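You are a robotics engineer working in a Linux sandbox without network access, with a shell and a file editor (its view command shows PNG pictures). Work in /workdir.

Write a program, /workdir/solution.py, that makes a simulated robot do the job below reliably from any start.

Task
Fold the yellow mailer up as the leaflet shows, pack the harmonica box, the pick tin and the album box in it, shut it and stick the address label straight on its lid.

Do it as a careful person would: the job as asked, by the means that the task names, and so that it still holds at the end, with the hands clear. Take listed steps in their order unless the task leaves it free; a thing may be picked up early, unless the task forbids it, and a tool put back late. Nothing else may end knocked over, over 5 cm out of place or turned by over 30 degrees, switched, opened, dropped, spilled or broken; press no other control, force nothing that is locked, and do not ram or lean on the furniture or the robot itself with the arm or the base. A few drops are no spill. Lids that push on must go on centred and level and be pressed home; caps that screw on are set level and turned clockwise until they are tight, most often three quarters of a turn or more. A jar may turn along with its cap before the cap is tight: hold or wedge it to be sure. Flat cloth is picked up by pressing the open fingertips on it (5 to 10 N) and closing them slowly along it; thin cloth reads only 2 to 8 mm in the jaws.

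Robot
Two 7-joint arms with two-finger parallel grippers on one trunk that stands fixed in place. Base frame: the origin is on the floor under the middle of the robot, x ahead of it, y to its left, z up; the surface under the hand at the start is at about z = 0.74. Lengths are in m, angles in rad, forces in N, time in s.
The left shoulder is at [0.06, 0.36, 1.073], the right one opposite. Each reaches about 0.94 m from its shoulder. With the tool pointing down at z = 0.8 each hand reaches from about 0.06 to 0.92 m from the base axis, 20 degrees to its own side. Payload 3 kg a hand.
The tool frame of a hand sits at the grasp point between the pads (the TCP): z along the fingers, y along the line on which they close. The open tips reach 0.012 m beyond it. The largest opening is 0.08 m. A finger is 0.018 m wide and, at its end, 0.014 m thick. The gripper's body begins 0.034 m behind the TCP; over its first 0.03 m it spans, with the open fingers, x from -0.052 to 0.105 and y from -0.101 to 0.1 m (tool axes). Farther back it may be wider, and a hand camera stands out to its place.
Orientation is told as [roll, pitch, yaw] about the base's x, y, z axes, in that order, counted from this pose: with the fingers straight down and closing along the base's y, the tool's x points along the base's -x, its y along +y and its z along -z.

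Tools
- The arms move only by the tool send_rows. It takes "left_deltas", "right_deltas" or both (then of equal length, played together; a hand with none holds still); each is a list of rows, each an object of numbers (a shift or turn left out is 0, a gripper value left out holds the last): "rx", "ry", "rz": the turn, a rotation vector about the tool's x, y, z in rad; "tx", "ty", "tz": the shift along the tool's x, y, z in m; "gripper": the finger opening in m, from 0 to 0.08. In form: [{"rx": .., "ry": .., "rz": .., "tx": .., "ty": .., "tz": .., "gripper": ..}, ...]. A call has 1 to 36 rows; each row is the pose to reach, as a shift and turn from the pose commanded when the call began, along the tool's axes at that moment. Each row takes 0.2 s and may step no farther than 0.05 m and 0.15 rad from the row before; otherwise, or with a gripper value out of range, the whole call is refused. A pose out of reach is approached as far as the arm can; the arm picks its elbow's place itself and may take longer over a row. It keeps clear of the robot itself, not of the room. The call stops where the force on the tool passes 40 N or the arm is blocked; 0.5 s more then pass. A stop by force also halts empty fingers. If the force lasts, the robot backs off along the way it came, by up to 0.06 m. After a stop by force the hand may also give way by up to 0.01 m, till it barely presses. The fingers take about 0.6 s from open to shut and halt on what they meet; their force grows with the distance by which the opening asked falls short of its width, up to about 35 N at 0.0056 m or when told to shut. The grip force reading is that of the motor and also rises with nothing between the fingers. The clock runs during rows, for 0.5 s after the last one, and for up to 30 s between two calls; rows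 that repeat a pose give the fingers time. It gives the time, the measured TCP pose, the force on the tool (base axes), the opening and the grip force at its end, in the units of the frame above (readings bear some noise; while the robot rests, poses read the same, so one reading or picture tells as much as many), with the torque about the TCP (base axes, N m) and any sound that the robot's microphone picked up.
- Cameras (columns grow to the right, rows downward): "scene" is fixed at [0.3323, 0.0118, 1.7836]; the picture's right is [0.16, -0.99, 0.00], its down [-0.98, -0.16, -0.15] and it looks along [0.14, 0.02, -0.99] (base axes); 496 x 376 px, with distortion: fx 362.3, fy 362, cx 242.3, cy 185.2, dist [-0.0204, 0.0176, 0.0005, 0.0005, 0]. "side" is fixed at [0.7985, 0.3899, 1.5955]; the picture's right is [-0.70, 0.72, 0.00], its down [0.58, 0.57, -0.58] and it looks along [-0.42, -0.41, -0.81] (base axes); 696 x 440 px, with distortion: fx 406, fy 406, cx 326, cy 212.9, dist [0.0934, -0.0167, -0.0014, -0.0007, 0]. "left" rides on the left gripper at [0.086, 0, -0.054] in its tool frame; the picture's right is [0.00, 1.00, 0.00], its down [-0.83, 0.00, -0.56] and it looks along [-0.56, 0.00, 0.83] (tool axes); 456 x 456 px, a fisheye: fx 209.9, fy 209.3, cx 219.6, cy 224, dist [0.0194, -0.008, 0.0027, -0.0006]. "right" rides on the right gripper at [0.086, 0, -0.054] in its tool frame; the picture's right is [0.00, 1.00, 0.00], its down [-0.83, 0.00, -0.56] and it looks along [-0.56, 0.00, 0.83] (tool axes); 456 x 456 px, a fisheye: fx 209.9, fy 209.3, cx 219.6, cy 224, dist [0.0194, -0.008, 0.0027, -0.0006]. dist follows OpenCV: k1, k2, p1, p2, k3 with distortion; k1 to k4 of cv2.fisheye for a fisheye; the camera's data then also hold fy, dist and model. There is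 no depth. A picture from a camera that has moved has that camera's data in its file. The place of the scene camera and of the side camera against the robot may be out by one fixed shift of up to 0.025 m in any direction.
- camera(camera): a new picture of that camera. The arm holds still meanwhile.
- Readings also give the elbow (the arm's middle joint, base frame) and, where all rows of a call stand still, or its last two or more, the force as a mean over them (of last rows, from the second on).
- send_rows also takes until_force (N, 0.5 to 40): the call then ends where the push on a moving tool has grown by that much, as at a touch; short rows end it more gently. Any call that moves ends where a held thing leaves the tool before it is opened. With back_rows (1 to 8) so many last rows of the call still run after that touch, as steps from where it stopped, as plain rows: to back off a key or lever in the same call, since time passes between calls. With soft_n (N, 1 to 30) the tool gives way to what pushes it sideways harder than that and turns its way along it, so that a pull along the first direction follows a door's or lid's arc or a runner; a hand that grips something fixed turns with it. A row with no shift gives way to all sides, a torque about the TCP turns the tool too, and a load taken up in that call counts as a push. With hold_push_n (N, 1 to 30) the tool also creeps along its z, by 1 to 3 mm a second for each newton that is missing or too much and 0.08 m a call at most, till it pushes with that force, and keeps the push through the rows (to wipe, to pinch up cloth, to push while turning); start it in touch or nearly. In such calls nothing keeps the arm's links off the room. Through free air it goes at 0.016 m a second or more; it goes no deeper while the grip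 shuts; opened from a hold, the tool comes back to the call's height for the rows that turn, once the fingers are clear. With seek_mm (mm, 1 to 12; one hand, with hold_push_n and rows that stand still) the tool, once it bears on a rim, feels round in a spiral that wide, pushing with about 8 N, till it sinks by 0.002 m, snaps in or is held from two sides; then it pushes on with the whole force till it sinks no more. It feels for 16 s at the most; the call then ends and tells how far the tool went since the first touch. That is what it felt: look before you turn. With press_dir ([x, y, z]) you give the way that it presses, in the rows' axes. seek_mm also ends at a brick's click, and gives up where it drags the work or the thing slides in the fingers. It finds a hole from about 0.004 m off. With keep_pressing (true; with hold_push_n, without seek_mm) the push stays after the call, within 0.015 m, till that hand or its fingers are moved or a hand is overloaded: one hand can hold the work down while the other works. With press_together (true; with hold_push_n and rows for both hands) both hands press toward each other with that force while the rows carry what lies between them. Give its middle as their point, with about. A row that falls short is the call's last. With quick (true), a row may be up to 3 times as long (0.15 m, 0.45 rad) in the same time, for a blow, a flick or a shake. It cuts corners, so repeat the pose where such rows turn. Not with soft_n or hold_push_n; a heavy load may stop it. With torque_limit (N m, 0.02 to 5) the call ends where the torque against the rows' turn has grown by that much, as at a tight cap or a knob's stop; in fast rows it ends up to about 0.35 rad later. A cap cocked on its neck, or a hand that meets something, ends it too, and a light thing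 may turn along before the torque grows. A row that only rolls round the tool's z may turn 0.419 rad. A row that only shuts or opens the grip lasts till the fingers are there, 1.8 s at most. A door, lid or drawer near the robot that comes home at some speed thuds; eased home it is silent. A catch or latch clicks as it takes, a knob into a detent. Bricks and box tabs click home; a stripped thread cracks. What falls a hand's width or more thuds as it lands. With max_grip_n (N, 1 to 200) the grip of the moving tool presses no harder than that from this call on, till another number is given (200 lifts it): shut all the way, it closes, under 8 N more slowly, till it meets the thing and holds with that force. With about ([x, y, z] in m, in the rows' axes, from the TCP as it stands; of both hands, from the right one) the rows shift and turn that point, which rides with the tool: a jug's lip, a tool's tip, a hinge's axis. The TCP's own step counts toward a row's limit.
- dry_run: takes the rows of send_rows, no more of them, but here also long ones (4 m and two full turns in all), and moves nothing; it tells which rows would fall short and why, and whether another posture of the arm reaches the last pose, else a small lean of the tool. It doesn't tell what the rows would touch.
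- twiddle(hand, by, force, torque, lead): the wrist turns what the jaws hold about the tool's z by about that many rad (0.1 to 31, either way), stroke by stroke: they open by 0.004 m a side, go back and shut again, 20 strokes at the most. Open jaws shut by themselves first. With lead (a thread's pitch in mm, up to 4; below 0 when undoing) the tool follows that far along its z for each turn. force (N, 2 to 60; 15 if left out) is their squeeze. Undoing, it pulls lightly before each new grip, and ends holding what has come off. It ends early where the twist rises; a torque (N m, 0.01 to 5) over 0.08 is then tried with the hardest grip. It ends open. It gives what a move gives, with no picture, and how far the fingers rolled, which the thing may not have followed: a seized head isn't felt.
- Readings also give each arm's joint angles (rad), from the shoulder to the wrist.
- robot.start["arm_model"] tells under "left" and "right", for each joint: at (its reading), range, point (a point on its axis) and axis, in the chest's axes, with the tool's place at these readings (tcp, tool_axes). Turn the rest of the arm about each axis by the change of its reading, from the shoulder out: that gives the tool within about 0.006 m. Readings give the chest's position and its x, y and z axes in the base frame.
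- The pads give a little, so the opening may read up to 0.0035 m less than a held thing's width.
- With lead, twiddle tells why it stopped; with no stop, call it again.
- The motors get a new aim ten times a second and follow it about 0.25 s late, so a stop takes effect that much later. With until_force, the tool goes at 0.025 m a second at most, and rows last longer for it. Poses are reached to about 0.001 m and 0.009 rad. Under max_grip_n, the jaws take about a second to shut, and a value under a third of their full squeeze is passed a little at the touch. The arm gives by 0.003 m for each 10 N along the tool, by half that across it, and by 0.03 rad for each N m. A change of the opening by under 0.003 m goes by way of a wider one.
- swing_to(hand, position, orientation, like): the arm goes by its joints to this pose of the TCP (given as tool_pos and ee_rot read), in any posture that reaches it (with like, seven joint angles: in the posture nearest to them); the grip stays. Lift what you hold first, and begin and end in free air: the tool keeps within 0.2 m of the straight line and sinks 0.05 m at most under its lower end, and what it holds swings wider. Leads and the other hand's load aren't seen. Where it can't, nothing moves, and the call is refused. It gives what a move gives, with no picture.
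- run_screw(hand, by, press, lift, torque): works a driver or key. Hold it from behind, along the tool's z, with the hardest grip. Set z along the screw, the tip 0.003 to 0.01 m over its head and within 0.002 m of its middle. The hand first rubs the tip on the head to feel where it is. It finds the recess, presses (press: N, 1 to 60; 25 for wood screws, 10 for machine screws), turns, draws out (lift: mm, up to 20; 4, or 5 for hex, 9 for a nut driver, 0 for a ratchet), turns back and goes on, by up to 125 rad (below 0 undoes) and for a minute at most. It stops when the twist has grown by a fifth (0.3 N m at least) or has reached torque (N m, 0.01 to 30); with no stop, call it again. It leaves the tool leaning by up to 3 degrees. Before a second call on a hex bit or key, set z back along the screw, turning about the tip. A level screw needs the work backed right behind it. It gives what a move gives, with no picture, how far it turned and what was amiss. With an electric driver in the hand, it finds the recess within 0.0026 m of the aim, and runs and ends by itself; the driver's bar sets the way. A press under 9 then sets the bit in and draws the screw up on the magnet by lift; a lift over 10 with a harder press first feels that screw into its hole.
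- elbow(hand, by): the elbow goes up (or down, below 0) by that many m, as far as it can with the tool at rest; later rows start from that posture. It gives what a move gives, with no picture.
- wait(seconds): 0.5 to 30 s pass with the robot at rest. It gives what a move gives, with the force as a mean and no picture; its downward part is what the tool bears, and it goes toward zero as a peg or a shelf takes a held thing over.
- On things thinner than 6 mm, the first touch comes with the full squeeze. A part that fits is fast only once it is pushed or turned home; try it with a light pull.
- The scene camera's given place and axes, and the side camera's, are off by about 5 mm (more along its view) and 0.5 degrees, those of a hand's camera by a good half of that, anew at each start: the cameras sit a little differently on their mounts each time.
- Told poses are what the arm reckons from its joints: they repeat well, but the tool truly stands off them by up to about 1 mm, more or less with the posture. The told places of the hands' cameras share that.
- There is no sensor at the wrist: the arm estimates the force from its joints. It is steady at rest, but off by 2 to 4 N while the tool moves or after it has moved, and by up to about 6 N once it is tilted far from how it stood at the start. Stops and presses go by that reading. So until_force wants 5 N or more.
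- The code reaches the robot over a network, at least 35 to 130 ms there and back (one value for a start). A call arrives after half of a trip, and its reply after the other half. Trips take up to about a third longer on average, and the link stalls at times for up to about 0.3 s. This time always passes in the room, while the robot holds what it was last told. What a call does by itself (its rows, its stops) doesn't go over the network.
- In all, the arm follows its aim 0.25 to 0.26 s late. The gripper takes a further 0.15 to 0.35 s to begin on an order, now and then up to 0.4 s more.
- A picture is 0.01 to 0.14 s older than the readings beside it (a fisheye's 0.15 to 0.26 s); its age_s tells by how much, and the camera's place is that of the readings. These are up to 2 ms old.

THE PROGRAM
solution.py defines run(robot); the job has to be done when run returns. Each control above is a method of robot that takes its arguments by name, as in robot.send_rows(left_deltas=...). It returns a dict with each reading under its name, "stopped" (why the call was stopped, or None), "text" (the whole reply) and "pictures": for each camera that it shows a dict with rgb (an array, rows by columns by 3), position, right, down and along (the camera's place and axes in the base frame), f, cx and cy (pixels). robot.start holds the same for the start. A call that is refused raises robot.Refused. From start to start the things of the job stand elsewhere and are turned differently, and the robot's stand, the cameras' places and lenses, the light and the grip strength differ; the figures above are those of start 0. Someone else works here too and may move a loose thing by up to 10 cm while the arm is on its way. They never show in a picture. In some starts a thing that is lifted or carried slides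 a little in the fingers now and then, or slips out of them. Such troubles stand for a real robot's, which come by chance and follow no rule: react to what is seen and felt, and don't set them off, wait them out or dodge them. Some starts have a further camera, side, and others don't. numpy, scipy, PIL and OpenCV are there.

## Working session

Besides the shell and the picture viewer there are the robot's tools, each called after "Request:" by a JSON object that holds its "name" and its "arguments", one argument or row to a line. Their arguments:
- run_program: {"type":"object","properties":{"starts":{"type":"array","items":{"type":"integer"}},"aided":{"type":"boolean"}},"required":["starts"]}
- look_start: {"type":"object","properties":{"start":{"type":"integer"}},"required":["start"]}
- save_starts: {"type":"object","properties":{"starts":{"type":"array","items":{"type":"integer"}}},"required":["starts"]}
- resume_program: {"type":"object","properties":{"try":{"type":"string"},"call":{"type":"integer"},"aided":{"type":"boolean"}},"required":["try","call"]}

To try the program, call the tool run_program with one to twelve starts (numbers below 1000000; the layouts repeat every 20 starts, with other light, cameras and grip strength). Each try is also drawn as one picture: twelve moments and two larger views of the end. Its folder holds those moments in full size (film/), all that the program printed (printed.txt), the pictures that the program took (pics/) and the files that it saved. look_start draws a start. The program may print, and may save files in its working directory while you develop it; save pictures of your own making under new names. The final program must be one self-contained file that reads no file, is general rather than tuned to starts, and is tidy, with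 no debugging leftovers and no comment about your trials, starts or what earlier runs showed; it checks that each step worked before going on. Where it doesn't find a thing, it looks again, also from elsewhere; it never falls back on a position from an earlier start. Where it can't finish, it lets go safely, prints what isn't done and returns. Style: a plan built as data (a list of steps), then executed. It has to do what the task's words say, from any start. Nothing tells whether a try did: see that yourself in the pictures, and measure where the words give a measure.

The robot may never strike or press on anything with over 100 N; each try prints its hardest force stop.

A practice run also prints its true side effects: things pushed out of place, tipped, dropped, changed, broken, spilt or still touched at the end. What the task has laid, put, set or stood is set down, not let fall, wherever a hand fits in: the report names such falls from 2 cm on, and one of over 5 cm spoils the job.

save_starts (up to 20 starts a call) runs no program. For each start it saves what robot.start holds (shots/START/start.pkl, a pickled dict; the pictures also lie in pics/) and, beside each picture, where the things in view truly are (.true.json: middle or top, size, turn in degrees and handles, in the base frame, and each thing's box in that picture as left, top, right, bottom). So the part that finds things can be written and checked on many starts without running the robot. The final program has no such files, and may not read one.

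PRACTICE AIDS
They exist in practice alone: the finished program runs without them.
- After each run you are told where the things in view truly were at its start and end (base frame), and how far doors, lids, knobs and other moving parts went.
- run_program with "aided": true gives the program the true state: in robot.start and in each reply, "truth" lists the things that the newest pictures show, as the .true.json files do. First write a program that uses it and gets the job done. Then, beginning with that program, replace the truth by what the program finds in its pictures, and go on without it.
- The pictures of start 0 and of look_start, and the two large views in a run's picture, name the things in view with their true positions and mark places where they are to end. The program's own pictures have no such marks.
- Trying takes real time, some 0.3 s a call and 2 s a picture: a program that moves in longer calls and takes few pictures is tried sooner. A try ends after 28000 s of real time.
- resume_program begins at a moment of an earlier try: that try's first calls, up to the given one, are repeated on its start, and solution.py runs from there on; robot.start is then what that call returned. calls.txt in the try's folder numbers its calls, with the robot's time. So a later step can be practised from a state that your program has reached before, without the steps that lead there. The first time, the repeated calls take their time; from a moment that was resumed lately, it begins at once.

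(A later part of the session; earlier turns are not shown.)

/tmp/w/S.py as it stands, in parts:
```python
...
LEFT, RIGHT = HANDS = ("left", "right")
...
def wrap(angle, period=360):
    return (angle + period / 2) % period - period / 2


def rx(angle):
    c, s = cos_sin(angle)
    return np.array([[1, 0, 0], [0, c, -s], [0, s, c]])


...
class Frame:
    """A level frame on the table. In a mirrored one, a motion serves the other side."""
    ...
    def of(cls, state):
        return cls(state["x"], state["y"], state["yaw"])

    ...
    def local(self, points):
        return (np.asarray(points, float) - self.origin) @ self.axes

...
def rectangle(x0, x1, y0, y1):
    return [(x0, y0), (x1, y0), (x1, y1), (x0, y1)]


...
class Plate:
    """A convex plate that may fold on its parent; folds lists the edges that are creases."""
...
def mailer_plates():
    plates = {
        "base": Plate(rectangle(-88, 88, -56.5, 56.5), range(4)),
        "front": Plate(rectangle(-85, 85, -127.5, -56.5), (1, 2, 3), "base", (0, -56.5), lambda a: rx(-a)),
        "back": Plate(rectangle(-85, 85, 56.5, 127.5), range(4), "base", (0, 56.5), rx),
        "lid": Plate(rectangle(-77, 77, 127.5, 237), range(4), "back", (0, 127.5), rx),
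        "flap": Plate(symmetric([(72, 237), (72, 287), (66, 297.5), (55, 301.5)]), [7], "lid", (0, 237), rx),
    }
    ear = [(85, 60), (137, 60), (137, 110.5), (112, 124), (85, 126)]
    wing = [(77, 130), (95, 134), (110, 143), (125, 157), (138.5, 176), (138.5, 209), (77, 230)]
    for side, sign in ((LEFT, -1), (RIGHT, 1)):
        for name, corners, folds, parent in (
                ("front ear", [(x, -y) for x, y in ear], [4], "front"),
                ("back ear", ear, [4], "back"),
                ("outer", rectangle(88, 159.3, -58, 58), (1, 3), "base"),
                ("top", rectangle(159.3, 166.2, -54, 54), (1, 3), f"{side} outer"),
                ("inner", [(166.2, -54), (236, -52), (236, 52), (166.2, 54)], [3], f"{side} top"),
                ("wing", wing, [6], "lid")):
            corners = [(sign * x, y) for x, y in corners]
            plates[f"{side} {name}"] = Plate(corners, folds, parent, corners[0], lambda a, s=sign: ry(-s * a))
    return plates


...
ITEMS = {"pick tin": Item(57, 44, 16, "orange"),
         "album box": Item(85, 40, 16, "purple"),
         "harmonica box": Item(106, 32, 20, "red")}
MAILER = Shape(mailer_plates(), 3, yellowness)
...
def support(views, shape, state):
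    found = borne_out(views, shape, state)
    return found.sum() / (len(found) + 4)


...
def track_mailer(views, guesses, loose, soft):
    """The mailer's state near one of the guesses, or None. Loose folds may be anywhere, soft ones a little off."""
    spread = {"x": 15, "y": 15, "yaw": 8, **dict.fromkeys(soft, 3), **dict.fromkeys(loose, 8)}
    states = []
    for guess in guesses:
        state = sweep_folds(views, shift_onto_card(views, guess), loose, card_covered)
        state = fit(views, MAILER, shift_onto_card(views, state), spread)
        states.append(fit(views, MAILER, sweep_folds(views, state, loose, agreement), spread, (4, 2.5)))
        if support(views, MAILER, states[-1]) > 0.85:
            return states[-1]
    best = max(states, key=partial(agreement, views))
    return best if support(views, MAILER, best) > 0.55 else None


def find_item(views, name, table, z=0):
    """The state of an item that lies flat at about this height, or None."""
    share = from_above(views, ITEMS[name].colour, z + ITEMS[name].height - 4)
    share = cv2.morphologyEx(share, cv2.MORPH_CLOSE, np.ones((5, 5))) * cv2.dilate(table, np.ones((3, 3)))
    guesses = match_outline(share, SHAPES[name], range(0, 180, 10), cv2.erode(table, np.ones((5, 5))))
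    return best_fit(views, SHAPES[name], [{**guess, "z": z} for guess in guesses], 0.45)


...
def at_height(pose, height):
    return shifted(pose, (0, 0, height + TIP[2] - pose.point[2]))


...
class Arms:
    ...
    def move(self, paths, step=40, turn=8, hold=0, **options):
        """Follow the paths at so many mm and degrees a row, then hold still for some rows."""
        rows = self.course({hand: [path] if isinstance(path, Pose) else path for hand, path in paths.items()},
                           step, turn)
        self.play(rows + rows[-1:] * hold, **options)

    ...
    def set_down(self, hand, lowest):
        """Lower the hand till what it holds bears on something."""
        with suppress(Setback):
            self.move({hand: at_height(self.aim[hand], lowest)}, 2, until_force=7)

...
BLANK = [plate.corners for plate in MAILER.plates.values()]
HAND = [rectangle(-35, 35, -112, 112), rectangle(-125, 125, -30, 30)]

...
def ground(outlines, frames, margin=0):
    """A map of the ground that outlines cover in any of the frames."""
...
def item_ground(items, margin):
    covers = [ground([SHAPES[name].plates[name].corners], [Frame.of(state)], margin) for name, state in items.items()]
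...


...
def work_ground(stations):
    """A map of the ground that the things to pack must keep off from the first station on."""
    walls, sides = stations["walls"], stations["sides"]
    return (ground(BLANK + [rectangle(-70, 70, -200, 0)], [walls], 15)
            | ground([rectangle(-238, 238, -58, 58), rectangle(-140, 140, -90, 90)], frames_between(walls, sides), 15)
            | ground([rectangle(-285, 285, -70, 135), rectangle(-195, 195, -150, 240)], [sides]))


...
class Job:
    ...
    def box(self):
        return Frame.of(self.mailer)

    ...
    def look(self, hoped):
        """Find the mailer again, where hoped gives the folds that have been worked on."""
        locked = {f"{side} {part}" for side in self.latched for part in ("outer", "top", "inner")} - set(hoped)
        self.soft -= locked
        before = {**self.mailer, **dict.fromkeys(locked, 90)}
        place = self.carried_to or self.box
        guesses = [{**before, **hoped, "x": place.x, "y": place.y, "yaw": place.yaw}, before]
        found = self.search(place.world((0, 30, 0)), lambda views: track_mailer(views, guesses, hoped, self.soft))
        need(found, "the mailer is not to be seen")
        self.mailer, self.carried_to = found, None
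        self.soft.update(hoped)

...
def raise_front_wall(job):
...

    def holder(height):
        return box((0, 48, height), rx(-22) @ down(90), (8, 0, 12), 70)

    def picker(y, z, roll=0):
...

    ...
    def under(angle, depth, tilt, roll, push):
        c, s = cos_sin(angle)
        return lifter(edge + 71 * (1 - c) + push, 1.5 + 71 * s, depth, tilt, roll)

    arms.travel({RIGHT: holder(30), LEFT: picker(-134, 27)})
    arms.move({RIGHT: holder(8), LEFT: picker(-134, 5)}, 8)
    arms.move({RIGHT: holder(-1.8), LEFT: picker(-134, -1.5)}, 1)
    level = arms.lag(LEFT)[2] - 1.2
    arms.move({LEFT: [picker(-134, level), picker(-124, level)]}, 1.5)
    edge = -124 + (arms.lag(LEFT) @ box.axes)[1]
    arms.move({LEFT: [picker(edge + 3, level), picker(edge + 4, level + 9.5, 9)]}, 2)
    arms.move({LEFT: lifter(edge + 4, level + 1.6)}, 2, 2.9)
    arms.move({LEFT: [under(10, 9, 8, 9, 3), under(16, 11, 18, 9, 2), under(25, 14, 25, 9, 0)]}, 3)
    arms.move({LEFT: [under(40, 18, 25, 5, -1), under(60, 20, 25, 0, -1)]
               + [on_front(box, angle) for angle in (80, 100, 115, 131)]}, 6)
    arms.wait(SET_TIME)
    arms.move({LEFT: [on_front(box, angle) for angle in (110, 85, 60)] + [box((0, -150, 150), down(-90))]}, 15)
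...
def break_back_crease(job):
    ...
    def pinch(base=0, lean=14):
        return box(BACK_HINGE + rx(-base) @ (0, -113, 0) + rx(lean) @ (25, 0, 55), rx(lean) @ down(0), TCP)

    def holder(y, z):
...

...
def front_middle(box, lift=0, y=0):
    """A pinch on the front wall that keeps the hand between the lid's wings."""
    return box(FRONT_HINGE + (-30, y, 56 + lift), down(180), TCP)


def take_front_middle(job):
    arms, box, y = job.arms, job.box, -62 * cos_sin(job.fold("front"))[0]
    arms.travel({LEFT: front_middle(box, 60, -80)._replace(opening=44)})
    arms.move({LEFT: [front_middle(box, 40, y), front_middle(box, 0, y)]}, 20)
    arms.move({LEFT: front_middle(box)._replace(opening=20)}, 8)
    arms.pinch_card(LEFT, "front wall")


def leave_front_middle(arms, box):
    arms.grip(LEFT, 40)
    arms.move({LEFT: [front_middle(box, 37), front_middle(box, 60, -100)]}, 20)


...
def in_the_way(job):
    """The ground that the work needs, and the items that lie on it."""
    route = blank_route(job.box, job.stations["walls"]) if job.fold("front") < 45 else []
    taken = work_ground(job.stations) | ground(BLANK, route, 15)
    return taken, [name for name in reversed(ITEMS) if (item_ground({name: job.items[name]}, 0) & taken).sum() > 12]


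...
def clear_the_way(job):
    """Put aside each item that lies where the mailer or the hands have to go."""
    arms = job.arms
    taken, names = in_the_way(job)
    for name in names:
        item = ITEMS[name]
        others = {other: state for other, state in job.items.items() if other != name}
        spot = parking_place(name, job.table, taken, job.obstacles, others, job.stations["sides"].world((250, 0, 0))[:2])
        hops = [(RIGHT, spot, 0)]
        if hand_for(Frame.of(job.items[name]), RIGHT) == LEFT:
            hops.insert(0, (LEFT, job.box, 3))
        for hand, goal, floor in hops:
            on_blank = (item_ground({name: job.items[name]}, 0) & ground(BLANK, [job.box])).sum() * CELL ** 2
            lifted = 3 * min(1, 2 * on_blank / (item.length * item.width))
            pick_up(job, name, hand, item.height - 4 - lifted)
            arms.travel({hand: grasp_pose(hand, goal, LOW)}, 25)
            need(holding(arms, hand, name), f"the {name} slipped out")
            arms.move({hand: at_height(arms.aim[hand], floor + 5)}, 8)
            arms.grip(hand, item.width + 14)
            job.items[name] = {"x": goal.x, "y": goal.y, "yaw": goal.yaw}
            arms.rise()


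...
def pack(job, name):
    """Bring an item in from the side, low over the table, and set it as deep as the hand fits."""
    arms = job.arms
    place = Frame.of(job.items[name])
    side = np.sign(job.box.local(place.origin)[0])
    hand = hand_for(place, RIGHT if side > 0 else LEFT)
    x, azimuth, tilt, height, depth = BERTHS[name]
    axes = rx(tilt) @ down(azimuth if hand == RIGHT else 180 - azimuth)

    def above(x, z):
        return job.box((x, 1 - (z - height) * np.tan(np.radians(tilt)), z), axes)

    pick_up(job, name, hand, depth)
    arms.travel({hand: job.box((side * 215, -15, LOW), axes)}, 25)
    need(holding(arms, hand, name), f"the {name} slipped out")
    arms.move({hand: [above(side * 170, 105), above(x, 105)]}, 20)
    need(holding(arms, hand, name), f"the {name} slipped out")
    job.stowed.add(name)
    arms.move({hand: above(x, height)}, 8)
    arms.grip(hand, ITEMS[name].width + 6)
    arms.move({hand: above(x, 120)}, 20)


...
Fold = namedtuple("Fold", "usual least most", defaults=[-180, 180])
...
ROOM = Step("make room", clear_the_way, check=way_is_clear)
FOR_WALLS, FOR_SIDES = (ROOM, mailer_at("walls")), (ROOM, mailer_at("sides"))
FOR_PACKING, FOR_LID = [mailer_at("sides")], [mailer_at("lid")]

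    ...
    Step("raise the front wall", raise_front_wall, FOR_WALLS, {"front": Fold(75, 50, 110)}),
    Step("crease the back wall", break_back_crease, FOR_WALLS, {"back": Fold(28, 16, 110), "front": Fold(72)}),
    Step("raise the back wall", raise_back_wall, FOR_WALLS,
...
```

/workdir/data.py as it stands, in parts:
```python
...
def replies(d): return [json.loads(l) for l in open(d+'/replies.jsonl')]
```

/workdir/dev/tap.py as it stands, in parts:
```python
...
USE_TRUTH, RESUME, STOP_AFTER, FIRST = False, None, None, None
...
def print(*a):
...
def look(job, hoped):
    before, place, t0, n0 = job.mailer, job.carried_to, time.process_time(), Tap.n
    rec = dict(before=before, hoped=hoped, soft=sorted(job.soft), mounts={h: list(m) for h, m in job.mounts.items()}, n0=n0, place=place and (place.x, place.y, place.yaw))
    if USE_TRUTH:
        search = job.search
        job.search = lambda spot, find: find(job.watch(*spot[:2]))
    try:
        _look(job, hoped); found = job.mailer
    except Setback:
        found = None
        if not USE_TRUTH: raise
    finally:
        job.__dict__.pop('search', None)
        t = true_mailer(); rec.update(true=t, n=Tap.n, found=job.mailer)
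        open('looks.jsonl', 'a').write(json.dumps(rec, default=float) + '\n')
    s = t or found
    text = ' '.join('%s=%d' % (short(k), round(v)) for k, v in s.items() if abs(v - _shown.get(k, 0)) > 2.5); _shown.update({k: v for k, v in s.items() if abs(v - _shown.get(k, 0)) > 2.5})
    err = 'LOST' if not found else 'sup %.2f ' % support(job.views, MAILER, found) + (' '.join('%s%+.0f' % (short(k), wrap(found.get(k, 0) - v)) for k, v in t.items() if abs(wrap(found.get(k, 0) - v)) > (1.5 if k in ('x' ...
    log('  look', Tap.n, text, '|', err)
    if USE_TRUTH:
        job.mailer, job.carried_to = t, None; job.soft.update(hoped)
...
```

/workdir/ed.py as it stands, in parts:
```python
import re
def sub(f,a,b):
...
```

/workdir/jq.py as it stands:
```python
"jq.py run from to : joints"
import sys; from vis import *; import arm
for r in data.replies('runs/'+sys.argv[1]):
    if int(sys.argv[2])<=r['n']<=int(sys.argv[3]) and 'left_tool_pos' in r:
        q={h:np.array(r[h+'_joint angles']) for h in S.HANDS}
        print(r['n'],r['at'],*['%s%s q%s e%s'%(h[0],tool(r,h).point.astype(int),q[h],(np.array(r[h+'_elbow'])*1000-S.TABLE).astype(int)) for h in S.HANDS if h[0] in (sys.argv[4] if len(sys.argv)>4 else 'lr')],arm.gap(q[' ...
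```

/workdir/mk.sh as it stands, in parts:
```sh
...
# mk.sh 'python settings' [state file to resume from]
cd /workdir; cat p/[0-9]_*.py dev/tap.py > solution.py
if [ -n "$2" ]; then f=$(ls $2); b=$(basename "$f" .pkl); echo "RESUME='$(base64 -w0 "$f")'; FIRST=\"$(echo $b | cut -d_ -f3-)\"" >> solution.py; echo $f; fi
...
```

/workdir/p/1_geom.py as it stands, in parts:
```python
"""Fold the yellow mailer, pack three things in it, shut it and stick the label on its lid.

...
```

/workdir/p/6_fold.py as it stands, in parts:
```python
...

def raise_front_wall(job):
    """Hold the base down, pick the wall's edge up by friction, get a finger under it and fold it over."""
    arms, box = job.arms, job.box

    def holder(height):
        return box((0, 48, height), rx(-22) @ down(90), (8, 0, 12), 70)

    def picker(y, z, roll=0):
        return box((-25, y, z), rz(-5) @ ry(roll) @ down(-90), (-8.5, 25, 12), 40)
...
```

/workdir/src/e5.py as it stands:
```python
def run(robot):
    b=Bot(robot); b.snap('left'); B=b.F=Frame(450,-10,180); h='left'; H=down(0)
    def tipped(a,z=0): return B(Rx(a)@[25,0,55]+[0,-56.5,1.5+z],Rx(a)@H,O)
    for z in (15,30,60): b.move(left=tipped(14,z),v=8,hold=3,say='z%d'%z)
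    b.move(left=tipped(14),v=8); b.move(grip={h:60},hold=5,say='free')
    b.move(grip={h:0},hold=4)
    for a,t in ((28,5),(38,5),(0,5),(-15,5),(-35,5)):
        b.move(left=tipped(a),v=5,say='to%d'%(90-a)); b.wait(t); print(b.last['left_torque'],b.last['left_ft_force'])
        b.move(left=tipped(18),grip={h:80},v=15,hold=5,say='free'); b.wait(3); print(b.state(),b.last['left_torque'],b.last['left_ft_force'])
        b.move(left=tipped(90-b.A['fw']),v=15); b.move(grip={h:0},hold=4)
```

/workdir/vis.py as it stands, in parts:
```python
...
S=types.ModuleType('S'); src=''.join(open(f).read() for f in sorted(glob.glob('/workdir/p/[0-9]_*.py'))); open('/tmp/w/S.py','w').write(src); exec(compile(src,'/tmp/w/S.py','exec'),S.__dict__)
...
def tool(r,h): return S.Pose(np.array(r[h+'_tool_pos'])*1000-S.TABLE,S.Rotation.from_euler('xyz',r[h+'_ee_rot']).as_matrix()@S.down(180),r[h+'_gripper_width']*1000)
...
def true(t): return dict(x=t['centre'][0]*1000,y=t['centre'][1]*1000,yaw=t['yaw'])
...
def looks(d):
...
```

```bash
cd /workdir; cat > fw.py <<'E'
"fw.py glob : front wall pick statistics"
import sys; from vis import *
for d in sorted(glob.glob('runs/'+sys.argv[1])):
    R=[r for r in data.replies(d) if 'left_tool_pos' in r]
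    for i,r in enumerate(R):
        if r['at'].startswith('raise_front') and not R[i-1]['at'].startswith('raise_front'):
            T=lambda r:{t['name']:t for t in r['truth']}
            m=true(T(r)['yellow mailer']); F=S.Frame.of(m); o=''
            for q in R[i+2:i+8]:
                if not q['at'].startswith('raise_front'): break
                t=tool(q,'left'); p=F.local(t.point+12*t.axes[:,2]); tq=T(q); g=true(tq['yellow mailer'])
                o+='| %.1f %.1f F%d,%d m%.0f,%.0f fw%.1f%s '%(p[1],p[2],(np.array(q['left_ft_force'])@F.axes)[1],q['right_ft_force'][2],F.local((g['x'],g['y'],0))[1],S.wrap(g['yaw']-m['yaw']),tq.get('yellow mailer front wall',{}).get('now',-1),'STOP' if q['stopped'] else '')
            o=o.split('|'); print(d[-3:],'|'.join(o[1:5]),o[-1].split()[-1])
E
python3 fw.py '03[23]*'; python3 rd.py 033_start217 92 93;python3 rd.py 033_start217 111 112; python3 jq.py 033_start217 93 93 l;  python3 mont.py 2 400 runs/033_start217/film/1[01]* runs/033_start203/film/1[01]*
```

```text
100  -144.7 0.1 F0,16 m0,0 fw0.0 | -137.4 0.3 F-5,17 m0,-1 fw-0.0 | -135.9 5.9 F-7,17 m1,-1 fw5.1 | -135.9 5.4 F-9,15 m1,0 fw3.9  fw126.7
101  -144.8 0.9 F-1,19 m0,0 fw0.1 | -137.9 1.4 F-10,19 m0,0 fw-0.0 | -136.9 5.9 F-8,17 m1,0 fw5.4 | -135.5 6.4 F-8,19 m1,0 fw5.4  fw128.0
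102  -144.8 0.4 F0,23 m0,0 fw0.1 | -137.5 1.6 F-8,23 m0,0 fw-0.0 | -136.8 6.0 F-9,24 m0,0 fw6.1 | -135.9 6.2 F-8,24 m1,0 fw6.1  fw127.9
104  -144.7 0.2 F-2,19 m0,0 fw0.1 | -137.9 0.2 F-8,18 m0,-1 fw-0.0 | -137.0 5.6 F-7,20 m0,-1 fw4.8 | -136.2 5.3 F-10,19 m1,0 fw5.0  fw128.9
105  -144.5 0.3 F1,14 m0,0 fw0.6 | -137.6 0.5 F-4,15 m0,0 fw0.4 | -136.7 5.8 F-3,14 m1,0 fw4.9 | -135.8 5.2 F-4,13 m1,0 fw1.9  fw0.3STOP
105  -144.9 0.2 F0,15 m0,0 fw0.3 | -138.1 0.3 F-5,15 m0,0 fw0.1 | -137.1 5.7 F-3,17 m1,0 fw4.9 | -135.7 5.6 F-5,15 m1,0 fw4.8  fw127.8
107  -144.6 0.5 F-1,18 m0,0 fw0.1 | -138.0 0.9 F-7,19 m0,0 fw-0.0 | -137.3 5.7 F-7,18 m0,0 fw5.2 | -135.8 5.7 F-7,20 m1,0 fw5.2  fw127.7
110  -144.8 0.3 F0,19 m0,0 fw0.0 | -138.0 1.1 F-6,18 m0,0 fw-0.0 | -137.4 5.6 F-6,18 m1,0 fw5.3 | -136.2 5.7 F-6,18 m1,1 fw1.0  fw1.2STOP
110  -144.6 0.1 F0,21 m0,0 fw1.2 | -138.5 0.5 F-7,20 m0,0 fw0.8 | -137.4 5.7 F-5,18 m0,0 fw5.4 | -136.1 5.7 F-1,3 m1,0 fw1.2STOP  fw1.2STOP
110  -144.7 0.3 F-1,19 m0,0 fw1.2 | -137.9 0.3 F-7,19 m0,0 fw1.0 | -136.7 5.7 F-5,19 m1,0 fw5.6 | -135.7 5.5 F-5,19 m1,0 fw5.1  fw127.3
114  -144.9 0.3 F-1,15 m0,0 fw0.0 | -137.3 1.0 F-10,14 m0,0 fw-0.0 | -136.7 5.6 F-6,13 m1,0 fw4.7 | -134.7 5.9 F0,-1 m2,1 fw1.0STOP  fw1.0STOP
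114  -144.8 0.3 F0,12 m0,0 fw1.0 | -137.4 1.0 F-6,12 m0,0 fw0.9 | -136.2 5.5 F-6,13 m1,0 fw4.7 | -136.1 5.6 F-7,11 m1,0 fw4.8  fw127.2
119  -144.8 0.1 F0,16 m0,0 fw0.0 | -137.4 0.8 F-5,16 m0,0 fw-0.0 | -136.3 5.6 F-7,16 m1,0 fw5.1 | -135.7 5.5 F-8,16 m1,0 fw5.3  fw127.5
200  -143.9 0.4 F-2,14 m0,0 fw0.0 | -136.6 0.6 F-8,14 m1,-1 fw-0.0 | -135.8 5.9 F-9,14 m2,-1 fw4.6 | -134.8 5.8 F-10,15 m2,-1 fw4.7  fw127.5
204  -144.6 0.3 F-2,13 m0,0 fw0.1 | -137.5 0.5 F-8,13 m1,-1 fw-0.0 | -136.6 5.7 F-7,14 m1,-1 fw4.5 | -134.4 6.1 F-1,0 m3,0 fw0.8STOP  fw0.8STOP
204  -144.9 0.3 F-4,14 m0,0 fw0.8 | -137.6 0.4 F-10,13 m1,-1 fw0.5 | -136.5 5.9 F-7,17 m1,-1 fw4.9 | -135.6 5.7 F-10,16 m1,-1 fw5.3  fw128.2
206  -143.7 0.7 F-1,14 m0,0 fw0.1 | -137.1 1.1 F-8,14 m1,0 fw-0.0 | -135.8 5.9 F-7,13 m1,0 fw4.3 | -134.0 6.2 F0,0 m2,0 fw0.9STOP  fw0.9STOP
206  -144.6 0.6 F0,13 m0,0 fw0.9 | -137.4 0.8 F-6,13 m0,0 fw0.8 | -136.3 5.9 F-7,14 m1,0 fw4.1 | -135.5 5.8 F-7,14 m1,0 fw0.6  fw13.4STOP
206  -144.3 0.5 F0,14 m0,0 fw13.4 | -136.7 0.8 F-6,14 m0,0 fw13.6 | -133.7 6.5 F-2,14 m0,0 fw20.4 | -133.0 6.5 F0,1 m2,0 fw15.7STOP  fw15.7STOP
206  -144.6 0.6 F0,13 m0,0 fw14.4 | -136.5 1.0 F-4,13 m0,0 fw14.4 | -132.8 6.6 F-2,12 m1,0 fw21.0 | -134.1 6.3 F-5,13 m1,0 fw17.3  fw129.8
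208  -145.3 0.3 F-1,15 m0,0 fw0.0 | -138.0 0.5 F-7,14 m0,-1 fw-0.0 | -137.1 5.5 F-5,13 m0,-1 fw4.2 | -136.1 5.6 F-7,15 m1,0 fw4.6  fw128.1
209  -144.8 0.0 F1,13 m0,0 fw0.0 | -137.6 0.3 F-6,11 m1,0 fw-0.0 | -136.7 5.5 F-6,12 m1,0 fw4.5 | -135.8 5.3 F-8,13 m1,0 fw4.5  fw128.1
210  -143.4 0.5 F1,14 m0,0 fw0.0 | -137.3 1.0 F-6,14 m1,0 fw-0.0 | -136.8 5.9 F-4,14 m1,0 fw3.6 | -135.9 5.6 F-5,13 m2,0 fw3.0  fw124.3
211  -144.6 0.5 F0,11 m0,0 fw0.0 | -137.4 1.5 F-5,11 m1,-1 fw-0.0 | -136.5 5.4 F-6,11 m1,-1 fw4.3 | -135.7 5.8 F-6,11 m1,0 fw4.4  fw127.0
212  -144.5 0.3 F0,14 m0,0 fw0.1 | -137.9 0.7 F-5,16 m0,0 fw-0.0 | -136.8 5.4 F-7,16 m1,0 fw5.1 | -136.3 5.6 F-7,15 m1,0 fw5.2  fw128.2
213  -144.4 0.2 F-1,14 m0,0 fw0.0 | -137.3 0.7 F-7,13 m1,-1 fw-0.0 | -136.2 5.5 F-6,15 m1,-1 fw4.1 | -135.6 5.7 F-5,15 m2,0 fw0.2  fw3.8STOP
213  -144.1 0.2 F-1,14 m0,0 fw3.8 | -137.8 0.4 F-7,15 m0,0 fw3.6 | -136.4 6.0 F-4,14 m1,0 fw8.6 | -135.2 5.7 F-6,13 m1,1 fw7.2  fw127.4
218  -144.7 0.3 F-2,14 m0,0 fw0.0 | -138.3 0.6 F-7,15 m0,0 fw-0.0 | -137.5 5.6 F-6,14 m0,0 fw4.7 | -136.9 5.7 F-7,15 m0,0 fw2.1  fw6.0STOP
218  -144.9 0.4 F-1,15 m0,0 fw6.0 | -137.5 0.5 F-7,15 m-0,0 fw5.7 | -135.7 5.6 F-4,15 m1,0 fw11.9 | -134.9 5.5 F-7,15 m1,0 fw11.8  fw128.7
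93 slide_blank:926 t177 l[436.8 233. 16.4] g0.0 F[-1 -1 0] r[ 459.6 -127. 14.7] g0.0 F[-1 2 1] STOP 
111 slide_blank:926 t204 l[440.2 231.5 16.1] g0.0 F[ 3 -1 23] r[ 461.2 -126.3 8. ] g0.0 F[1 1 3]  
112 slide_blank:927 t208 l[440.8 231.5 16.3] g0.0 F[-1 -1 3] r[ 461.3 -126.5 1.9] g0.0 F[0 0 2] STOP 
93 slide_blank:926 l[436 233  28] q[ 0.25  0.33  0.05  2.69 -0.13  0.14 -0.28] e[233 312 605] (183, 8, 8) STOP
```

View /workdir/v/m.png

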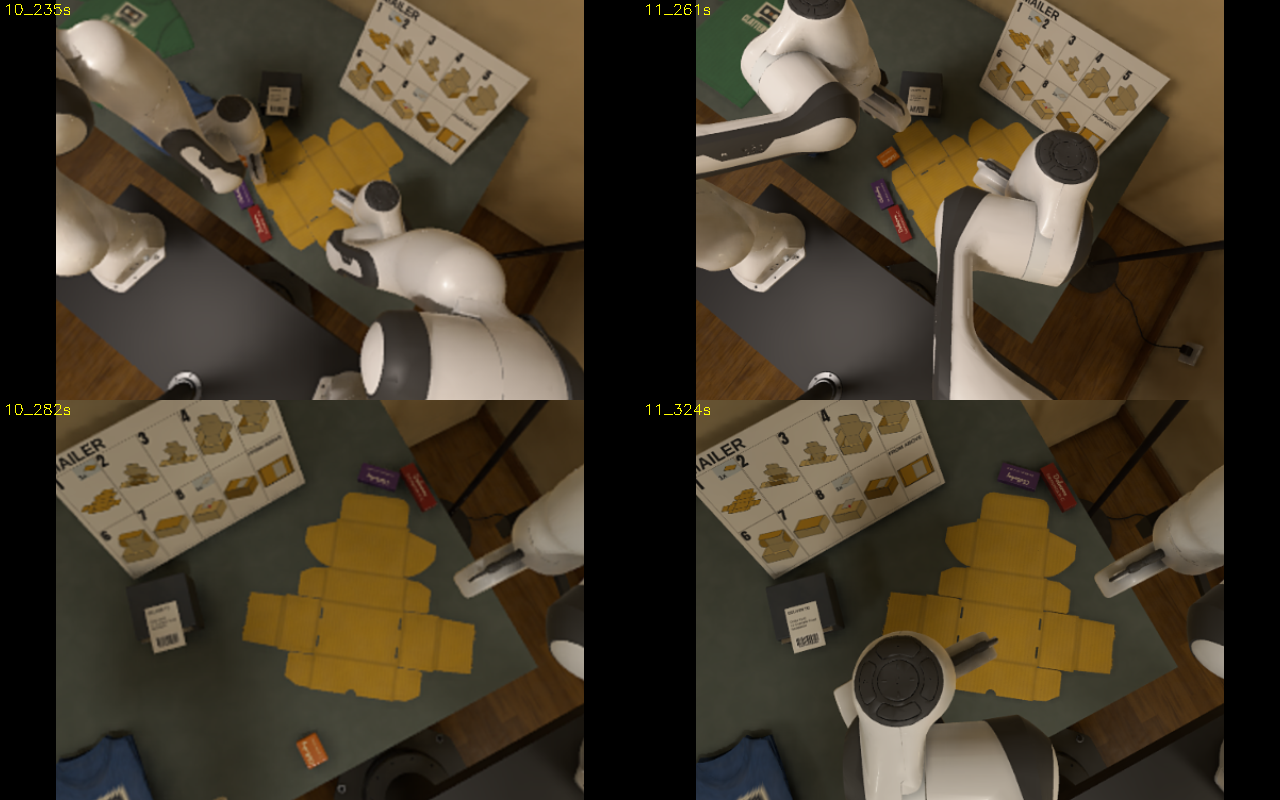

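```bash
cd /workdir; python3 rd.py 033_start203 75 90 | cut -c1-110; python3 - <<'E'
import sys; sys.path.insert(0,'/workdir')
from vis import *
import pickle,zlib
d='runs/033_start203'
st=pickle.loads(zlib.decompress(open(glob.glob(d+'/state_30*')[0],'rb').read())); print(st['items'])
for n in (74,94,114):
    V=looks(d)[n]['views']()
    print(n,[(k,{a:round(b) for a,b in (S.find_item(V,k,st['table']) or {}).items()}) for k in S.ITEMS])
    r=[r for r in data.replies(d) if r['n']==n][0]; print([(t['name'],t['centre'],t['yaw']) for t in r['truth'] if t['name'] in S.ITEMS])
E
```

```text
75 stand_aside:809 t142 l[379.8 360.6 320.2] g0.0 F[0 0 0] r[ 490.1 -222.9 319.6] g0.0 F[-2 1 0]  
76 stand_aside:809 t144 l[159.7 630.1 320. ] g0.0 F[ 0 1 -1]  
77 stand_alone:814 t146 r[301.3 78.3 319.5] g0.0 F[0 0 0]  
78 pick_up:1310 t152 r[351.7 168.4 85.3] g74.9 F[0 0 0]  
79 pick_up:1311 t153 r[352.6 168. 84.4] g74.9 F[0 1 0]  
81 pick_up:1319 t155 r[353.9 167.5 29.2] g58.1 F[1 0 1]  
82 pick_up:1320 t157 r[353.8 167.6 3.9] g58.1 F[0 1 0]  
83 pick_up:1321 t159 r[353.8 167.5 3.5] g43.3 F[0 1 0]  
84 pick_up:1323 t160 r[353.6 167.6 43.9] g43.3 F[ 1 1 -1]  
85 clear_the_way:1354 t161 r[352.3 168.1 44.6] g43.3 F[1 2 0]  
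86 clear_the_way:1356 t163 r[352.3 167.7 4.7] g43.3 F[0 2 1]  
87 clear_the_way:1357 t164 r[352.3 167.7 4.6] g58.1 F[0 2 1]  
88 rise:648 t167 r[351.9 167.4 319.2] g58.1 F[-1 0 1]  
89 watch:821 t170 r[ 490. -223.8 319.1] g58.1 F[0 1 1]  
90 watch:821 t172 l[380.6 359.9 319.9] g0.0 F[-1 1 -1] r[ 490.2 -223.4 319.2] g58.1 F[1 0 1]  
{'pick tin': {'x': np.float64(701.3879198201142), 'y': np.float64(-116.41183094112911), 'yaw': np.float64(25.07792923044007), 'z': 0}, 'album box': {'x': np.float64(652.187296974059), 'y': np.float64(-230.58036634215276), 'yaw': np.float64(140.93454667705166), 'z': 0}, 'harmonica box': {'x': np.float64(533.9730442632956), 'y': np.float64(-255.64978620228962), 'yaw': np.float64(131.81319327055476), 'z': 0}}
74 [('pick tin', {'x': 354, 'y': 170, 'yaw': 0, 'z': 0}), ('album box', {'x': 796, 'y': -226, 'yaw': 45, 'z': 0}), ('harmonica box', {'x': 736, 'y': -288, 'yaw': 0, 'z': 0})]
[('harmonica box', [0.735, -0.287, 0.75], 180.0), ('pick tin', [0.354, 0.168, 0.748], 0.0), ('album box', [0.795, -0.224, 0.748], 45.0)]
94 [('pick tin', {'x': 353, 'y': 170, 'yaw': -1, 'z': 0}), ('album box', {'x': 797, 'y': -226, 'yaw': 45, 'z': 0}), ('harmonica box', {'x': 736, 'y': -288, 'yaw': 1, 'z': 0})]
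[('harmonica box', [0.735, -0.287, 0.75], 180.0), ('pick tin', [0.353, 0.168, 0.748], 0.0), ('album box', [0.795, -0.224, 0.748], 45.0)]
114 [('pick tin', {'x': 353, 'y': 170, 'yaw': 0, 'z': 0}), ('album box', {'x': 796, 'y': -225, 'yaw': 45, 'z': 0}), ('harmonica box', {'x': 735, 'y': -288, 'yaw': 0, 'z': 0})]
[('harmonica box', [0.735, -0.287, 0.75], 180.0), ('pick tin', [0.353, 0.168, 0.748], 0.0), ('album box', [0.795, -0.224, 0.748], 45.0)]
```

```bash
cd /workdir; cat > ev.py <<'E'
"ev.py glob : items that move without the hand or in the hand"
import sys; from vis import *
for d in sorted(glob.glob('runs/'+sys.argv[1])):
    R=[r for r in data.replies(d) if 'left_tool_pos' in r]; last={}; o=[]
    for r in R:
        for t in r.get('truth',[]):
            n=t['name']
            if n in S.ITEMS:
                p=np.array(t['centre'])*1000-S.TABLE; H={h:tool(r,h) for h in S.HANDS}
                held=[h for h in H if np.linalg.norm(H[h].point-p)<45 and abs(H[h].opening-S.ITEMS[n].width+1)<4.5]
                rel=(p-H[held[0]].point)@H[held[0]].axes if held else None
                m=[np.array(q['centre'])*1000-S.TABLE for q in r['truth'] if q['name']=='yellow mailer']
                inbox=m and np.linalg.norm(m[0]-p)<80
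                if n in last:
                    p0,rel0=last[n]
                    if rel is not None and rel0 is not None and np.linalg.norm(rel-rel0)>2.5: o.append('%d %s slid %s'%(r['n'],n[:4],np.round(rel-rel0)))
                    if rel is None and rel0 is None and not inbox and np.linalg.norm(p-p0)>10: o.append('%d %s %s moved %.0f'%(r['n'],r['at'],n[:4],np.linalg.norm(p-p0)))
                    if rel is None and rel0 is not None and np.linalg.norm((p-p0)[:2])>14: o.append('%d %s %s lost %s'%(r['n'],r['at'],n[:4],np.round(p-p0)))
                last[n]=p,rel
    if o: print(d[-3:],' | '.join(o))
E
python3 ev.py '03[123]*'; grep -h -B1 -A3 "clear_the_way\|set_down" runs/033*/log.txt | cut -c1-150; grep -l "clear_the_way\|set_down" runs/033*/log.txt; grep -h "!!" runs/032*/log.txt runs/033_start2{04,11,12,13,18}/log.txt | grep -v "force on\|Not done" | cut -c1-130
```

```text
104 43 pick_up:1256 albu moved 80
200 192 take_front_middle:1056 harm moved 11
208 61 pick_up:1319 pick moved 89
212 41 harm slid [ 0. -1.  3.] | 75 albu slid [-1. -0.  5.]
217 68 pick slid [-1. -0.  3.]
== 30 make room t=52
    42 clear_the_way:1356 F 2 0 stopped in row 5 (left hand): the force on the tool passed its limit at 40 N (the readings are from after the   
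  !! 42 make room: stopped in row 5 (left hand): the force on the tool passed its limit at 40 N (the readings are from after the stop); the commanded 
    43 set_down:665 F 2 0 stopped in row 2 (left hand): the force on the tool changed by as much as was asked; the commanded pose now li  
  look 52  | sup 0.98 
== 52 make room t=92
  look 96  | sup 0.98 
runs/033_start212/log.txt
  !! 40 make room: stopped (right hand): the arm was blocked; the commanded pose is now the measured one
  !! 59 make room: stopped (right hand): the arm was blocked; the commanded pose is now the measured one
  !! 270 roll the right side wall: stopped in row 7 (right hand): the arm was blocked; the commanded pose is now the measured one
  !! 280 roll the right side wall: stopped in row 4 (right hand): the arm was blocked; the commanded pose is now the measured one
  !! 290 roll the right side wall: stopped in row 3 (right hand): the arm was blocked; the commanded pose is now the measured one
  !! 296 bring the mailer to where its sides can be worked on: stopped (right hand): the arm was blocked; the commanded pose is no
  !! 321 roll the right side wall: stopped in row 8 (right hand): the arm was blocked; the commanded pose is now the measured one
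  !! 326 Could not roll the right side wall: 4 tries to roll the right side wall failed
  !! 320 Could not roll the left side wall: 4 tries to roll the left side wall failed
  !! 480 The mailer is folded, packed, shut and labelled.
  !! 45 make room: the album box is not in the jaws
  !! 94 make room: stopped (right hand): the arm was blocked; the commanded pose is now the measured one
  !! 146 crease the back wall: stopped in row 10 (right hand): the arm was blocked; the commanded pose is now the measured one
  !! 152 crease the back wall: stopped in row 10 (right hand): the arm was blocked; the commanded pose is now the measured one
  !! 158 crease the back wall: stopped in row 10 (right hand): the arm was blocked; the commanded pose is now the measured one
  !! 164 crease the back wall: stopped in row 11 (right hand): the arm was blocked; the commanded pose is now the measured one
  !! 169 Could not crease the back wall: 4 tries to crease the back wall failed
  !! 327 Could not roll the left side wall: 4 tries to roll the left side wall failed
  !! 306 Could not roll the left side wall: 4 tries to roll the left side wall failed
  !! 20 find the things: stopped (right hand): the arm was blocked (hand on something outside); the commanded pose is now the meas
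  !! 26 find the things: stopped (right hand): the arm was blocked; the commanded pose is now the measured one
  !! 61 find the things: stopped (right hand): the arm was blocked; the commanded pose is now the measured one
  !! 61 Could not find the things: 4 tries to find the things failed
  !! 352 Could not roll the left side wall: 4 tries to roll the left side wall failed
  !! 272 roll the right side wall: the side wall does not close
  !! 399 Could not roll the right side wall: 4 tries to roll the right side wall failed
  !! 340 Could not roll the left side wall: 4 tries to roll the left side wall failed
  !! 558 The mailer is folded, packed, shut and labelled.
  !! 496 The mailer is folded, packed, shut and labelled.
  !! 566 The mailer is folded, packed, shut and labelled.
  !! 518 The mailer is folded, packed, shut and labelled.
  !! 529 The mailer is folded, packed, shut and labelled.
```

```bash
cd /workdir; cat > /tmp/w/e.py <<'E'
import sys; sys.path.insert(0,'/workdir')
from ed import *
sub(1,'"base": Plate(rectangle(-88, 88, -56.5, 56.5), range(4)),','"base": Plate(rectangle(-88, 88, -56.5, 56.5), range(4), None, (0, 56.5), lambda a: rx(-a)),')
sub(2,'support(views, MAILER, best) > 0.55','support(views, MAILER, best) > 0.7')
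sub(4,'HAND = [','NOTCHES = [rectangle(x - 22, x + 22, y - 22, y + 22) for x in (-155, 155) for y in (-80, 80)]\nHAND = [')
sub(4,'rectangle(-195, 195, -150, 240)','rectangle(-195, 195, -175, 400)')
sub(5,'before = {**self.mailer, **dict.fromkeys(locked, 90)}','before = {**self.mailer, **dict.fromkeys(locked, 90), "base": 0}')
sub(5,'self.soft.update(hoped)','self.soft |= set(hoped) - {"base"}')
sub(6,'''    def holder(height):
        return box((0, 48, height), rx(-22)''','''    def holder(height, y=48):
        return box((0, y, height), rx(-22)''')
sub(6,'arms.move({LEFT: [picker(-134, level), picker(-124, level)]}, 1.5)','''arms.move({LEFT: [picker(-134, level), picker(-128, level), picker(-124, level)],
               RIGHT: [holder(-2), holder(-3), holder(-3, 46)]}, 1.2)''')
sub(6,'rx(lean) @ (25, 0, 55)','rx(lean) @ (25, 0, 50)')
sub(6,'(-30, y, 56 + lift)','(-30, y, 50 + lift)')
sub(6,'front_middle(box, 60, -80)','front_middle(box, 66, -80)')
sub(6,'front_middle(box, 40, y)','front_middle(box, 46, y)')
sub(6,'[front_middle(box, 37), front_middle(box, 60, -100)]','[front_middle(box, 45), front_middle(box, 66, -100)]')
sub(7,'''ground(BLANK, route, 15)
    return taken, [name for name in reversed(ITEMS) if (item_ground({name: job.items[name]}, 0) & taken).sum() > 12]''','''ground(BLANK + NOTCHES, route, 15)
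    core = cv2.erode(np.uint8(taken), np.ones((3, 3)))
    return taken, [name for name in reversed(ITEMS) if core[item_ground({name: job.items[name]}, 0)].sum() > 6]''')
sub(7,'''            arms.move({hand: at_height(arms.aim[hand], floor + 5)}, 8)
''','''            arms.move({hand: at_height(arms.aim[hand], floor + 15)}, 10)
            arms.set_down(hand, floor + 5)
''')
sub(7,'side * 215','side * 230')
sub(9,'''FOR_WALLS, {"back": Fold(28, 16, 110), "front": Fold(72)}),''','''FOR_WALLS,
         {"base": Fold(0), "back": Fold(30, 16, 110), "front": Fold(68)}),''')
sub('dev/tap.py',"if not USE_TRUTH: raise","if not USE_TRUTH: raise ")
E
python3 /tmp/w/e.py; cat > /tmp/w/t1.py <<'E'
import sys; sys.path.insert(0,'/workdir')
from vis import *
for d in sorted(glob.glob('runs/033*')):
  for n,l in looks(d).items():
    if set(l['hoped'])=={'back','front'}:
        V=l['views']()[:2]; t=l['true']; b=l['before']; H=dict(base=0,back=30,front=68)
        f=S.track_mailer(V,[{**b,**H},b],H,l['soft']); print(d[-3:],n,f and ({k:round(float(v),1) for k,v in f.items()},round(float(S.support(V,S.MAILER,f)),2)),t['y'],t['front'],t['back']); break
E
python3 /tmp/w/t1.py; grep -oh "sup 0\.[0-8][0-9].*" runs/032*/log.txt runs/033_start2{03,04,06,09,10,11,12,13,17,18}/log.txt | sort | head -8; cat kc.py | head -70
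```

```text
200 135 ({'x': 461.7, 'y': -24.2, 'yaw': 179.4, 'front': 60.3, 'base': 32.1, 'back': 32.3}, 0.97) -32.0 61.7 31.0
204 152 ({'x': 432.0, 'y': -89.8, 'yaw': 179.5, 'front': 66.9, 'base': 0.3, 'back': 30.6}, 0.97) -90.0 67.7 30.3
206 193 ({'x': 451.8, 'y': -55.9, 'yaw': 180.1, 'front': 65.6, 'base': 0.1, 'back': 30.7}, 0.96) -55.0 66.7 30.6
208 148 ({'x': 475.8, 'y': 3.9, 'yaw': 181.0, 'front': 59.4, 'base': 31.6, 'back': 31.5}, 0.95) -5.0 60.9 31.0
209 120 ({'x': 451.5, 'y': -8.5, 'yaw': 180.4, 'front': 66.2, 'base': 0.1, 'back': 30.6}, 0.97) -8.0 67.0 30.5
210 119 ({'x': 531.6, 'y': -157.0, 'yaw': 179.6, 'front': 67.7, 'base': 0.4, 'back': 30.9}, 0.97) -156.0 68.3 30.6
211 120 ({'x': 477.0, 'y': -7.2, 'yaw': 180.1, 'front': 65.5, 'base': 0.5, 'back': 31.3}, 0.97) -7.0 66.8 30.8
212 172 ({'x': 456.4, 'y': -7.0, 'yaw': 180.1, 'front': 59.8, 'base': 0.4, 'back': 31.0}, 0.97) -7.0 60.9 30.6
213 147 ({'x': 479.5, 'y': -61.7, 'yaw': 180.3, 'front': 66.6, 'base': 0.3, 'back': 30.8}, 0.97) -61.0 67.4 30.6
218 157 ({'x': 479.1, 'y': -13.9, 'yaw': 179.4, 'front': 66.0, 'base': 0.4, 'back': 30.9}, 0.97) -14.0 66.9 30.5
sup 0.75 ro+12
sup 0.78 front+5 ro-40 rt+21 ri-13
sup 0.83 ro-6
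sup 0.85 ro-6
sup 0.86 lbe-4 rfe+5 rbe-6
sup 0.86 lbe-4 rfe+5 rbe-6
sup 0.86 lbe-4 rfe+6 rbe-5
sup 0.86 lfe+5 rfe+6 rbe-5
"kc.py [layouts]: kinematic check of the whole plan (fake robot, ideal folds)"
import sys,pickle,traceback; from vis import *; import arm,barm
from scipy.spatial.transform import Rotation as Rot
H=S.HANDS; seen=pickle.load(open('/tmp/w/seen.pkl','rb')); cal=pickle.load(open('/tmp/w/cal.pkl','rb'))
class Fake:
    class Refused(Exception): pass
    def __init__(s): s.cmd={h:arm.fk(h,barm.Q0) for h in H}; s.g={h:.08 for h in H}; s.rows=[]; s.t=0; s.n=0
    def reply(s):
        d=dict(stopped=None,text='',time_s=s.t); s.t+=.65; s.n+=1
        for h in H: d.update({h+'_tool_pos':list(s.cmd[h][0]/1000),h+'_ee_rot':list(Rot.from_matrix(s.cmd[h][1]@barm.R0).as_euler('xyz')),h+'_gripper_width':s.g[h]})
        return d
    def at(s):
        f=sys._getframe(2)
        while f.f_code.co_name in ('play','move','travel','grip','pinch_card','swing','stand','stand_aside'): f=f.f_back
        return '%s:%d'%(f.f_code.co_name,f.f_lineno)+('<'+s.step if f.f_code.co_name in('rise','watch') else '')
    def send_rows(s,left_deltas=None,right_deltas=None,**k):
        D={h:r for h,r in (('left',left_deltas),('right',right_deltas)) if r}; c0=dict(s.cmd); at=s.at()
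        for i in range(len(list(D.values())[0])):
            s.t+=.2
            for h,r in D.items():
                r=r[i]; p,R=c0[h]; s.cmd[h]=(p+R@[r[a]*1000 for a in ('tx','ty','tz')],R@Rot.from_rotvec([r[a] for a in ('rx','ry','rz')]).as_matrix()); s.g[h]=r['gripper']; assert 0<=s.g[h]<=.08
            if not s.rows or any(np.abs(s.cmd[h][0]-s.rows[-1][1][h][0]).max()>10 or np.abs(s.cmd[h][1]-s.rows[-1][1][h][1]).max()>.04 for h in H): s.rows.append((at,dict(s.cmd),None))
        return s.reply()
    def swing_to(s,hand,position,orientation,like):
        s.cmd[hand]=(np.array(position)*1000,Rot.from_euler('xyz',orientation).as_matrix()@barm.R0); s.rows.append((s.at(),dict(s.cmd),(hand,arm.ik(hand,like,*s.cmd[hand],it=60)[0]))); s.t+=1; return s.reply()
    def wait(s,seconds): s.t+=seconds-.5; return s.reply()
def record(L,stations=None,plan=None,state={}):
    tb,it,lb,ob=seen[L]; r=Fake(); r.step=''; job=S.Job(r); job.mailer={**cal[L][1],**state}; job.items=dict(it); job.table,job.label,job.obstacles=tb,lb,ob; job.arms.table_corner=S.MAP[tb>0].min(0)
    job.stations=stations or {k:S.place_station(v,tb,ob) for k,v in S.STATIONS.items()}
    def look(hoped):
        p=job.carried_to or job.box; job.watch(*p.world((0,30,0))[:2]); job.mailer={**job.mailer,**hoped,'x':p.x,'y':p.y,'yaw':p.yaw}; job.carried_to=None
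    job.look=look; job.view=lambda h:None; job.has_left=lambda n:False
    S.need=lambda c,t:(not c and 'room' in t) and print(L,t); S.find_item=lambda v,name,*a,**k:job.items[name]; S.find_label=lambda v:lb; S.shift_onto_card=lambda v,s:s; S.label_near=lambda v,f,*a,**k:dict(x=f.x,y=f.y,yaw=f.yaw,z=0)
    look({})
    for st in plan or S.PLAN[1:]:
        for n in st.needs:
            if not n.check(job): r.step=n.name[:9]; n.act(job); look({})
        r.step=st.name[-14:]; st.act(job); look({k:f.usual for k,f in st.folds.items()})
    r.job=job; return r
def scan(recs,tags,G=10):
    n=len(recs); q={h:np.tile(barm.Q0,(n,1)) for h in H}; bad={}; worst={}
    Fd=[S.Frame.of(r.job.label) for r in recs]; Fo=np.array([f.origin+S.TABLE for f in Fd]); Fa=np.array([f.axes for f in Fd])
    Po=np.array([S.MAP[r.job.table>0].min(0)+(464,-232) for r in recs])
    def lamp(q):
        X=barm.spheres('right',q); d=np.linalg.norm(X[...,:2]-Po[:,None],axis=2)
        return (np.minimum(np.minimum(np.hypot(np.maximum(d-200,0),np.maximum(1290-X[...,2],0)),d-13),X[...,1]-Po[:,1:]+418)-barm.S[:,4]).min(1)
    def note(kind,val,lim,row,extra=None):
        for i in np.flatnonzero((val<lim)&live):
            k=(row[i][0],kind+('' if extra is None else str(extra[i]))); d=bad.setdefault(k,{}); d[tags[i]]=min(d.get(tags[i],1e9),val[i])
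            if val[i]<=min(d.values()): worst[k]=' '.join('%s%s'%(row[i][1][h][0].astype(int),q[h][i]) for h in H)
    for i in range(max(len(r.rows) for r in recs)):
        row=[r.rows[min(i,len(r.rows)-1)] for r in recs]; live=np.array([i<len(r.rows) for r in recs])
        qa={h:q[h].copy() for h in H}
        for j,r in enumerate(row):
            if r[2]: q[r[2][0]][j]=r[2][1]
        if any(r[2] for r in row):
            for t in (.2,.4,.6,.8):
                qm={h:qa[h]+t*(q[h]-qa[h]) for h in H}; note('lamp',lamp(qm['right']),25,row); g,l=barm.gap(qm['left'],qm['right']); note('gap',g,G,row,l)
        for h in H:
            P,R=np.array([r[1][h][0] for r in row]),np.array([r[1][h][1] for r in row]); q0=q[h]; q[h],e=barm.ik(h,q0,P,R,4)
            m=np.minimum(q[h]-arm.LO,arm.HI-q[h])
            for j in np.flatnonzero((m.min(1)<0)|(e>1)): q[h][j],e[j]=arm.ik(h,q0[j],P[j],R[j])
            note(h[0]+' short j',-e,-1,row,m.argmin(1)+1); note(h[0]+' q4',q[h][:,3]*100,62,row); note(h[0]+' lim j',np.minimum(q[h]-arm.LO,arm.HI-q[h]).min(1)*100,6,row,m.argmin(1)+1); note(h[0]+' jump',-np.abs(q[h]-q0).max(1)*100,-145,row)
            X=np.einsum('nkj,nji->nki',barm.spheres(h,q[h])-Fo[:,None],Fa)
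            d=np.minimum(np.linalg.norm(np.maximum(np.abs(X-(0,39,0))-(60,59,75),0),axis=2),np.linalg.norm(np.maximum(np.abs(X-(0,-30,75))-(31,15,0),0),axis=2))-barm.S[:,4]
            note(h[0]+' feeder',np.where(['peel' in r[0] for r in row],99,d.min(1)),10,row)
        g,l=barm.gap(q['left'],q['right']); note('gap',g,G,row,l); note('lamp',lamp(q['right']),25,row)
    for (at,kind),d in bad.items():
      if not ('lim' in kind and (kind[-1] in '47' or 'rise' in at or 'watch' in at)): print('%-34s %-12s'%(at,kind),' '.join('%s:%d'%kv for kv in sorted(d.items(),key=lambda kv:kv[1])[:9]),'(%d)'%len(d) if len(d)>9 else '',worst[at,kind] if os.environ.get('Q') else '')
if __name__=='__main__':
```

```bash
cd /workdir; (timeout 560 python3 tl.py runs/032_start1{00,01,05,10,14,19} > /tmp/w/tl.txt 2>&1 &); timeout 570 python3 kc.py 2>&1 | cut -c1-170; cut -c1-420 /tmp/w/tl.txt
```

```text
18 there is no room to put the pick tin aside
sim s 1231 calls 506
pick_up:1312                       gap82        4:2  
raise_front_wall:954               gap55        10:-2  
raise_front_wall:955               gap55        10:0  
raise_front_wall:956               gap55        10:2  
raise_front_wall:961               gap55        10:2  
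raise_front_wall:964               gap55        10:-10  
raise_front_wall:967               gap55        10:1  
rise:648<make room                 gap25        12:-1 0:4  
take_front_middle:1057             l q4         10:49  
raise_front_wall:967               l lim j6     1:1  
hold_side_chain:1003               l jump       9:-147  
raise_side:1138                    lamp         9:23 17:24 6:24 12:24  
raise_side:1140                    lamp         9:24 17:24 6:24 12:24  
raise_side:1142                    lamp         9:22 17:23 6:24 12:24  
pick_up:1312                       gap25        9:7  
pick_up:1312                       lamp         18:21  
Traceback (most recent call last):
  File "/workdir/tl.py", line 8, in <module>
    f=S.track_mailer(V,[{**b,**l['hoped'],**dict(zip(('x','y','yaw'),p))},b],l['hoped'],l['soft'])
  File "/tmp/w/S.py", line 487, in track_mailer
    state = fit(views, MAILER, shift_onto_card(views, state), spread)
  File "/tmp/w/S.py", line 412, in fit
    steps = least_squares(errors, steps, args=(matches, reach / 4), method="lm", ftol=1e-4).x
            ~~~~~~~~~~~~~^^^^^^^^^^^^^^^^^^^^^^^^^^^^^^^^^^^^^^^^^^^^^^^^^^^^^^^^^^^^^^^^^^
  File "/tmp/w/S.py", line 404, in errors
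    error = np.concatenate([misses(match, rim) for match in matches]) / softness
            ~~~~~~~~~~~~~~^^^^^^^^^^^^^^^^^^^^^^^^^^^^^^^^^^^^^^^^^^^
ValueError: need at least one array to concatenate
```

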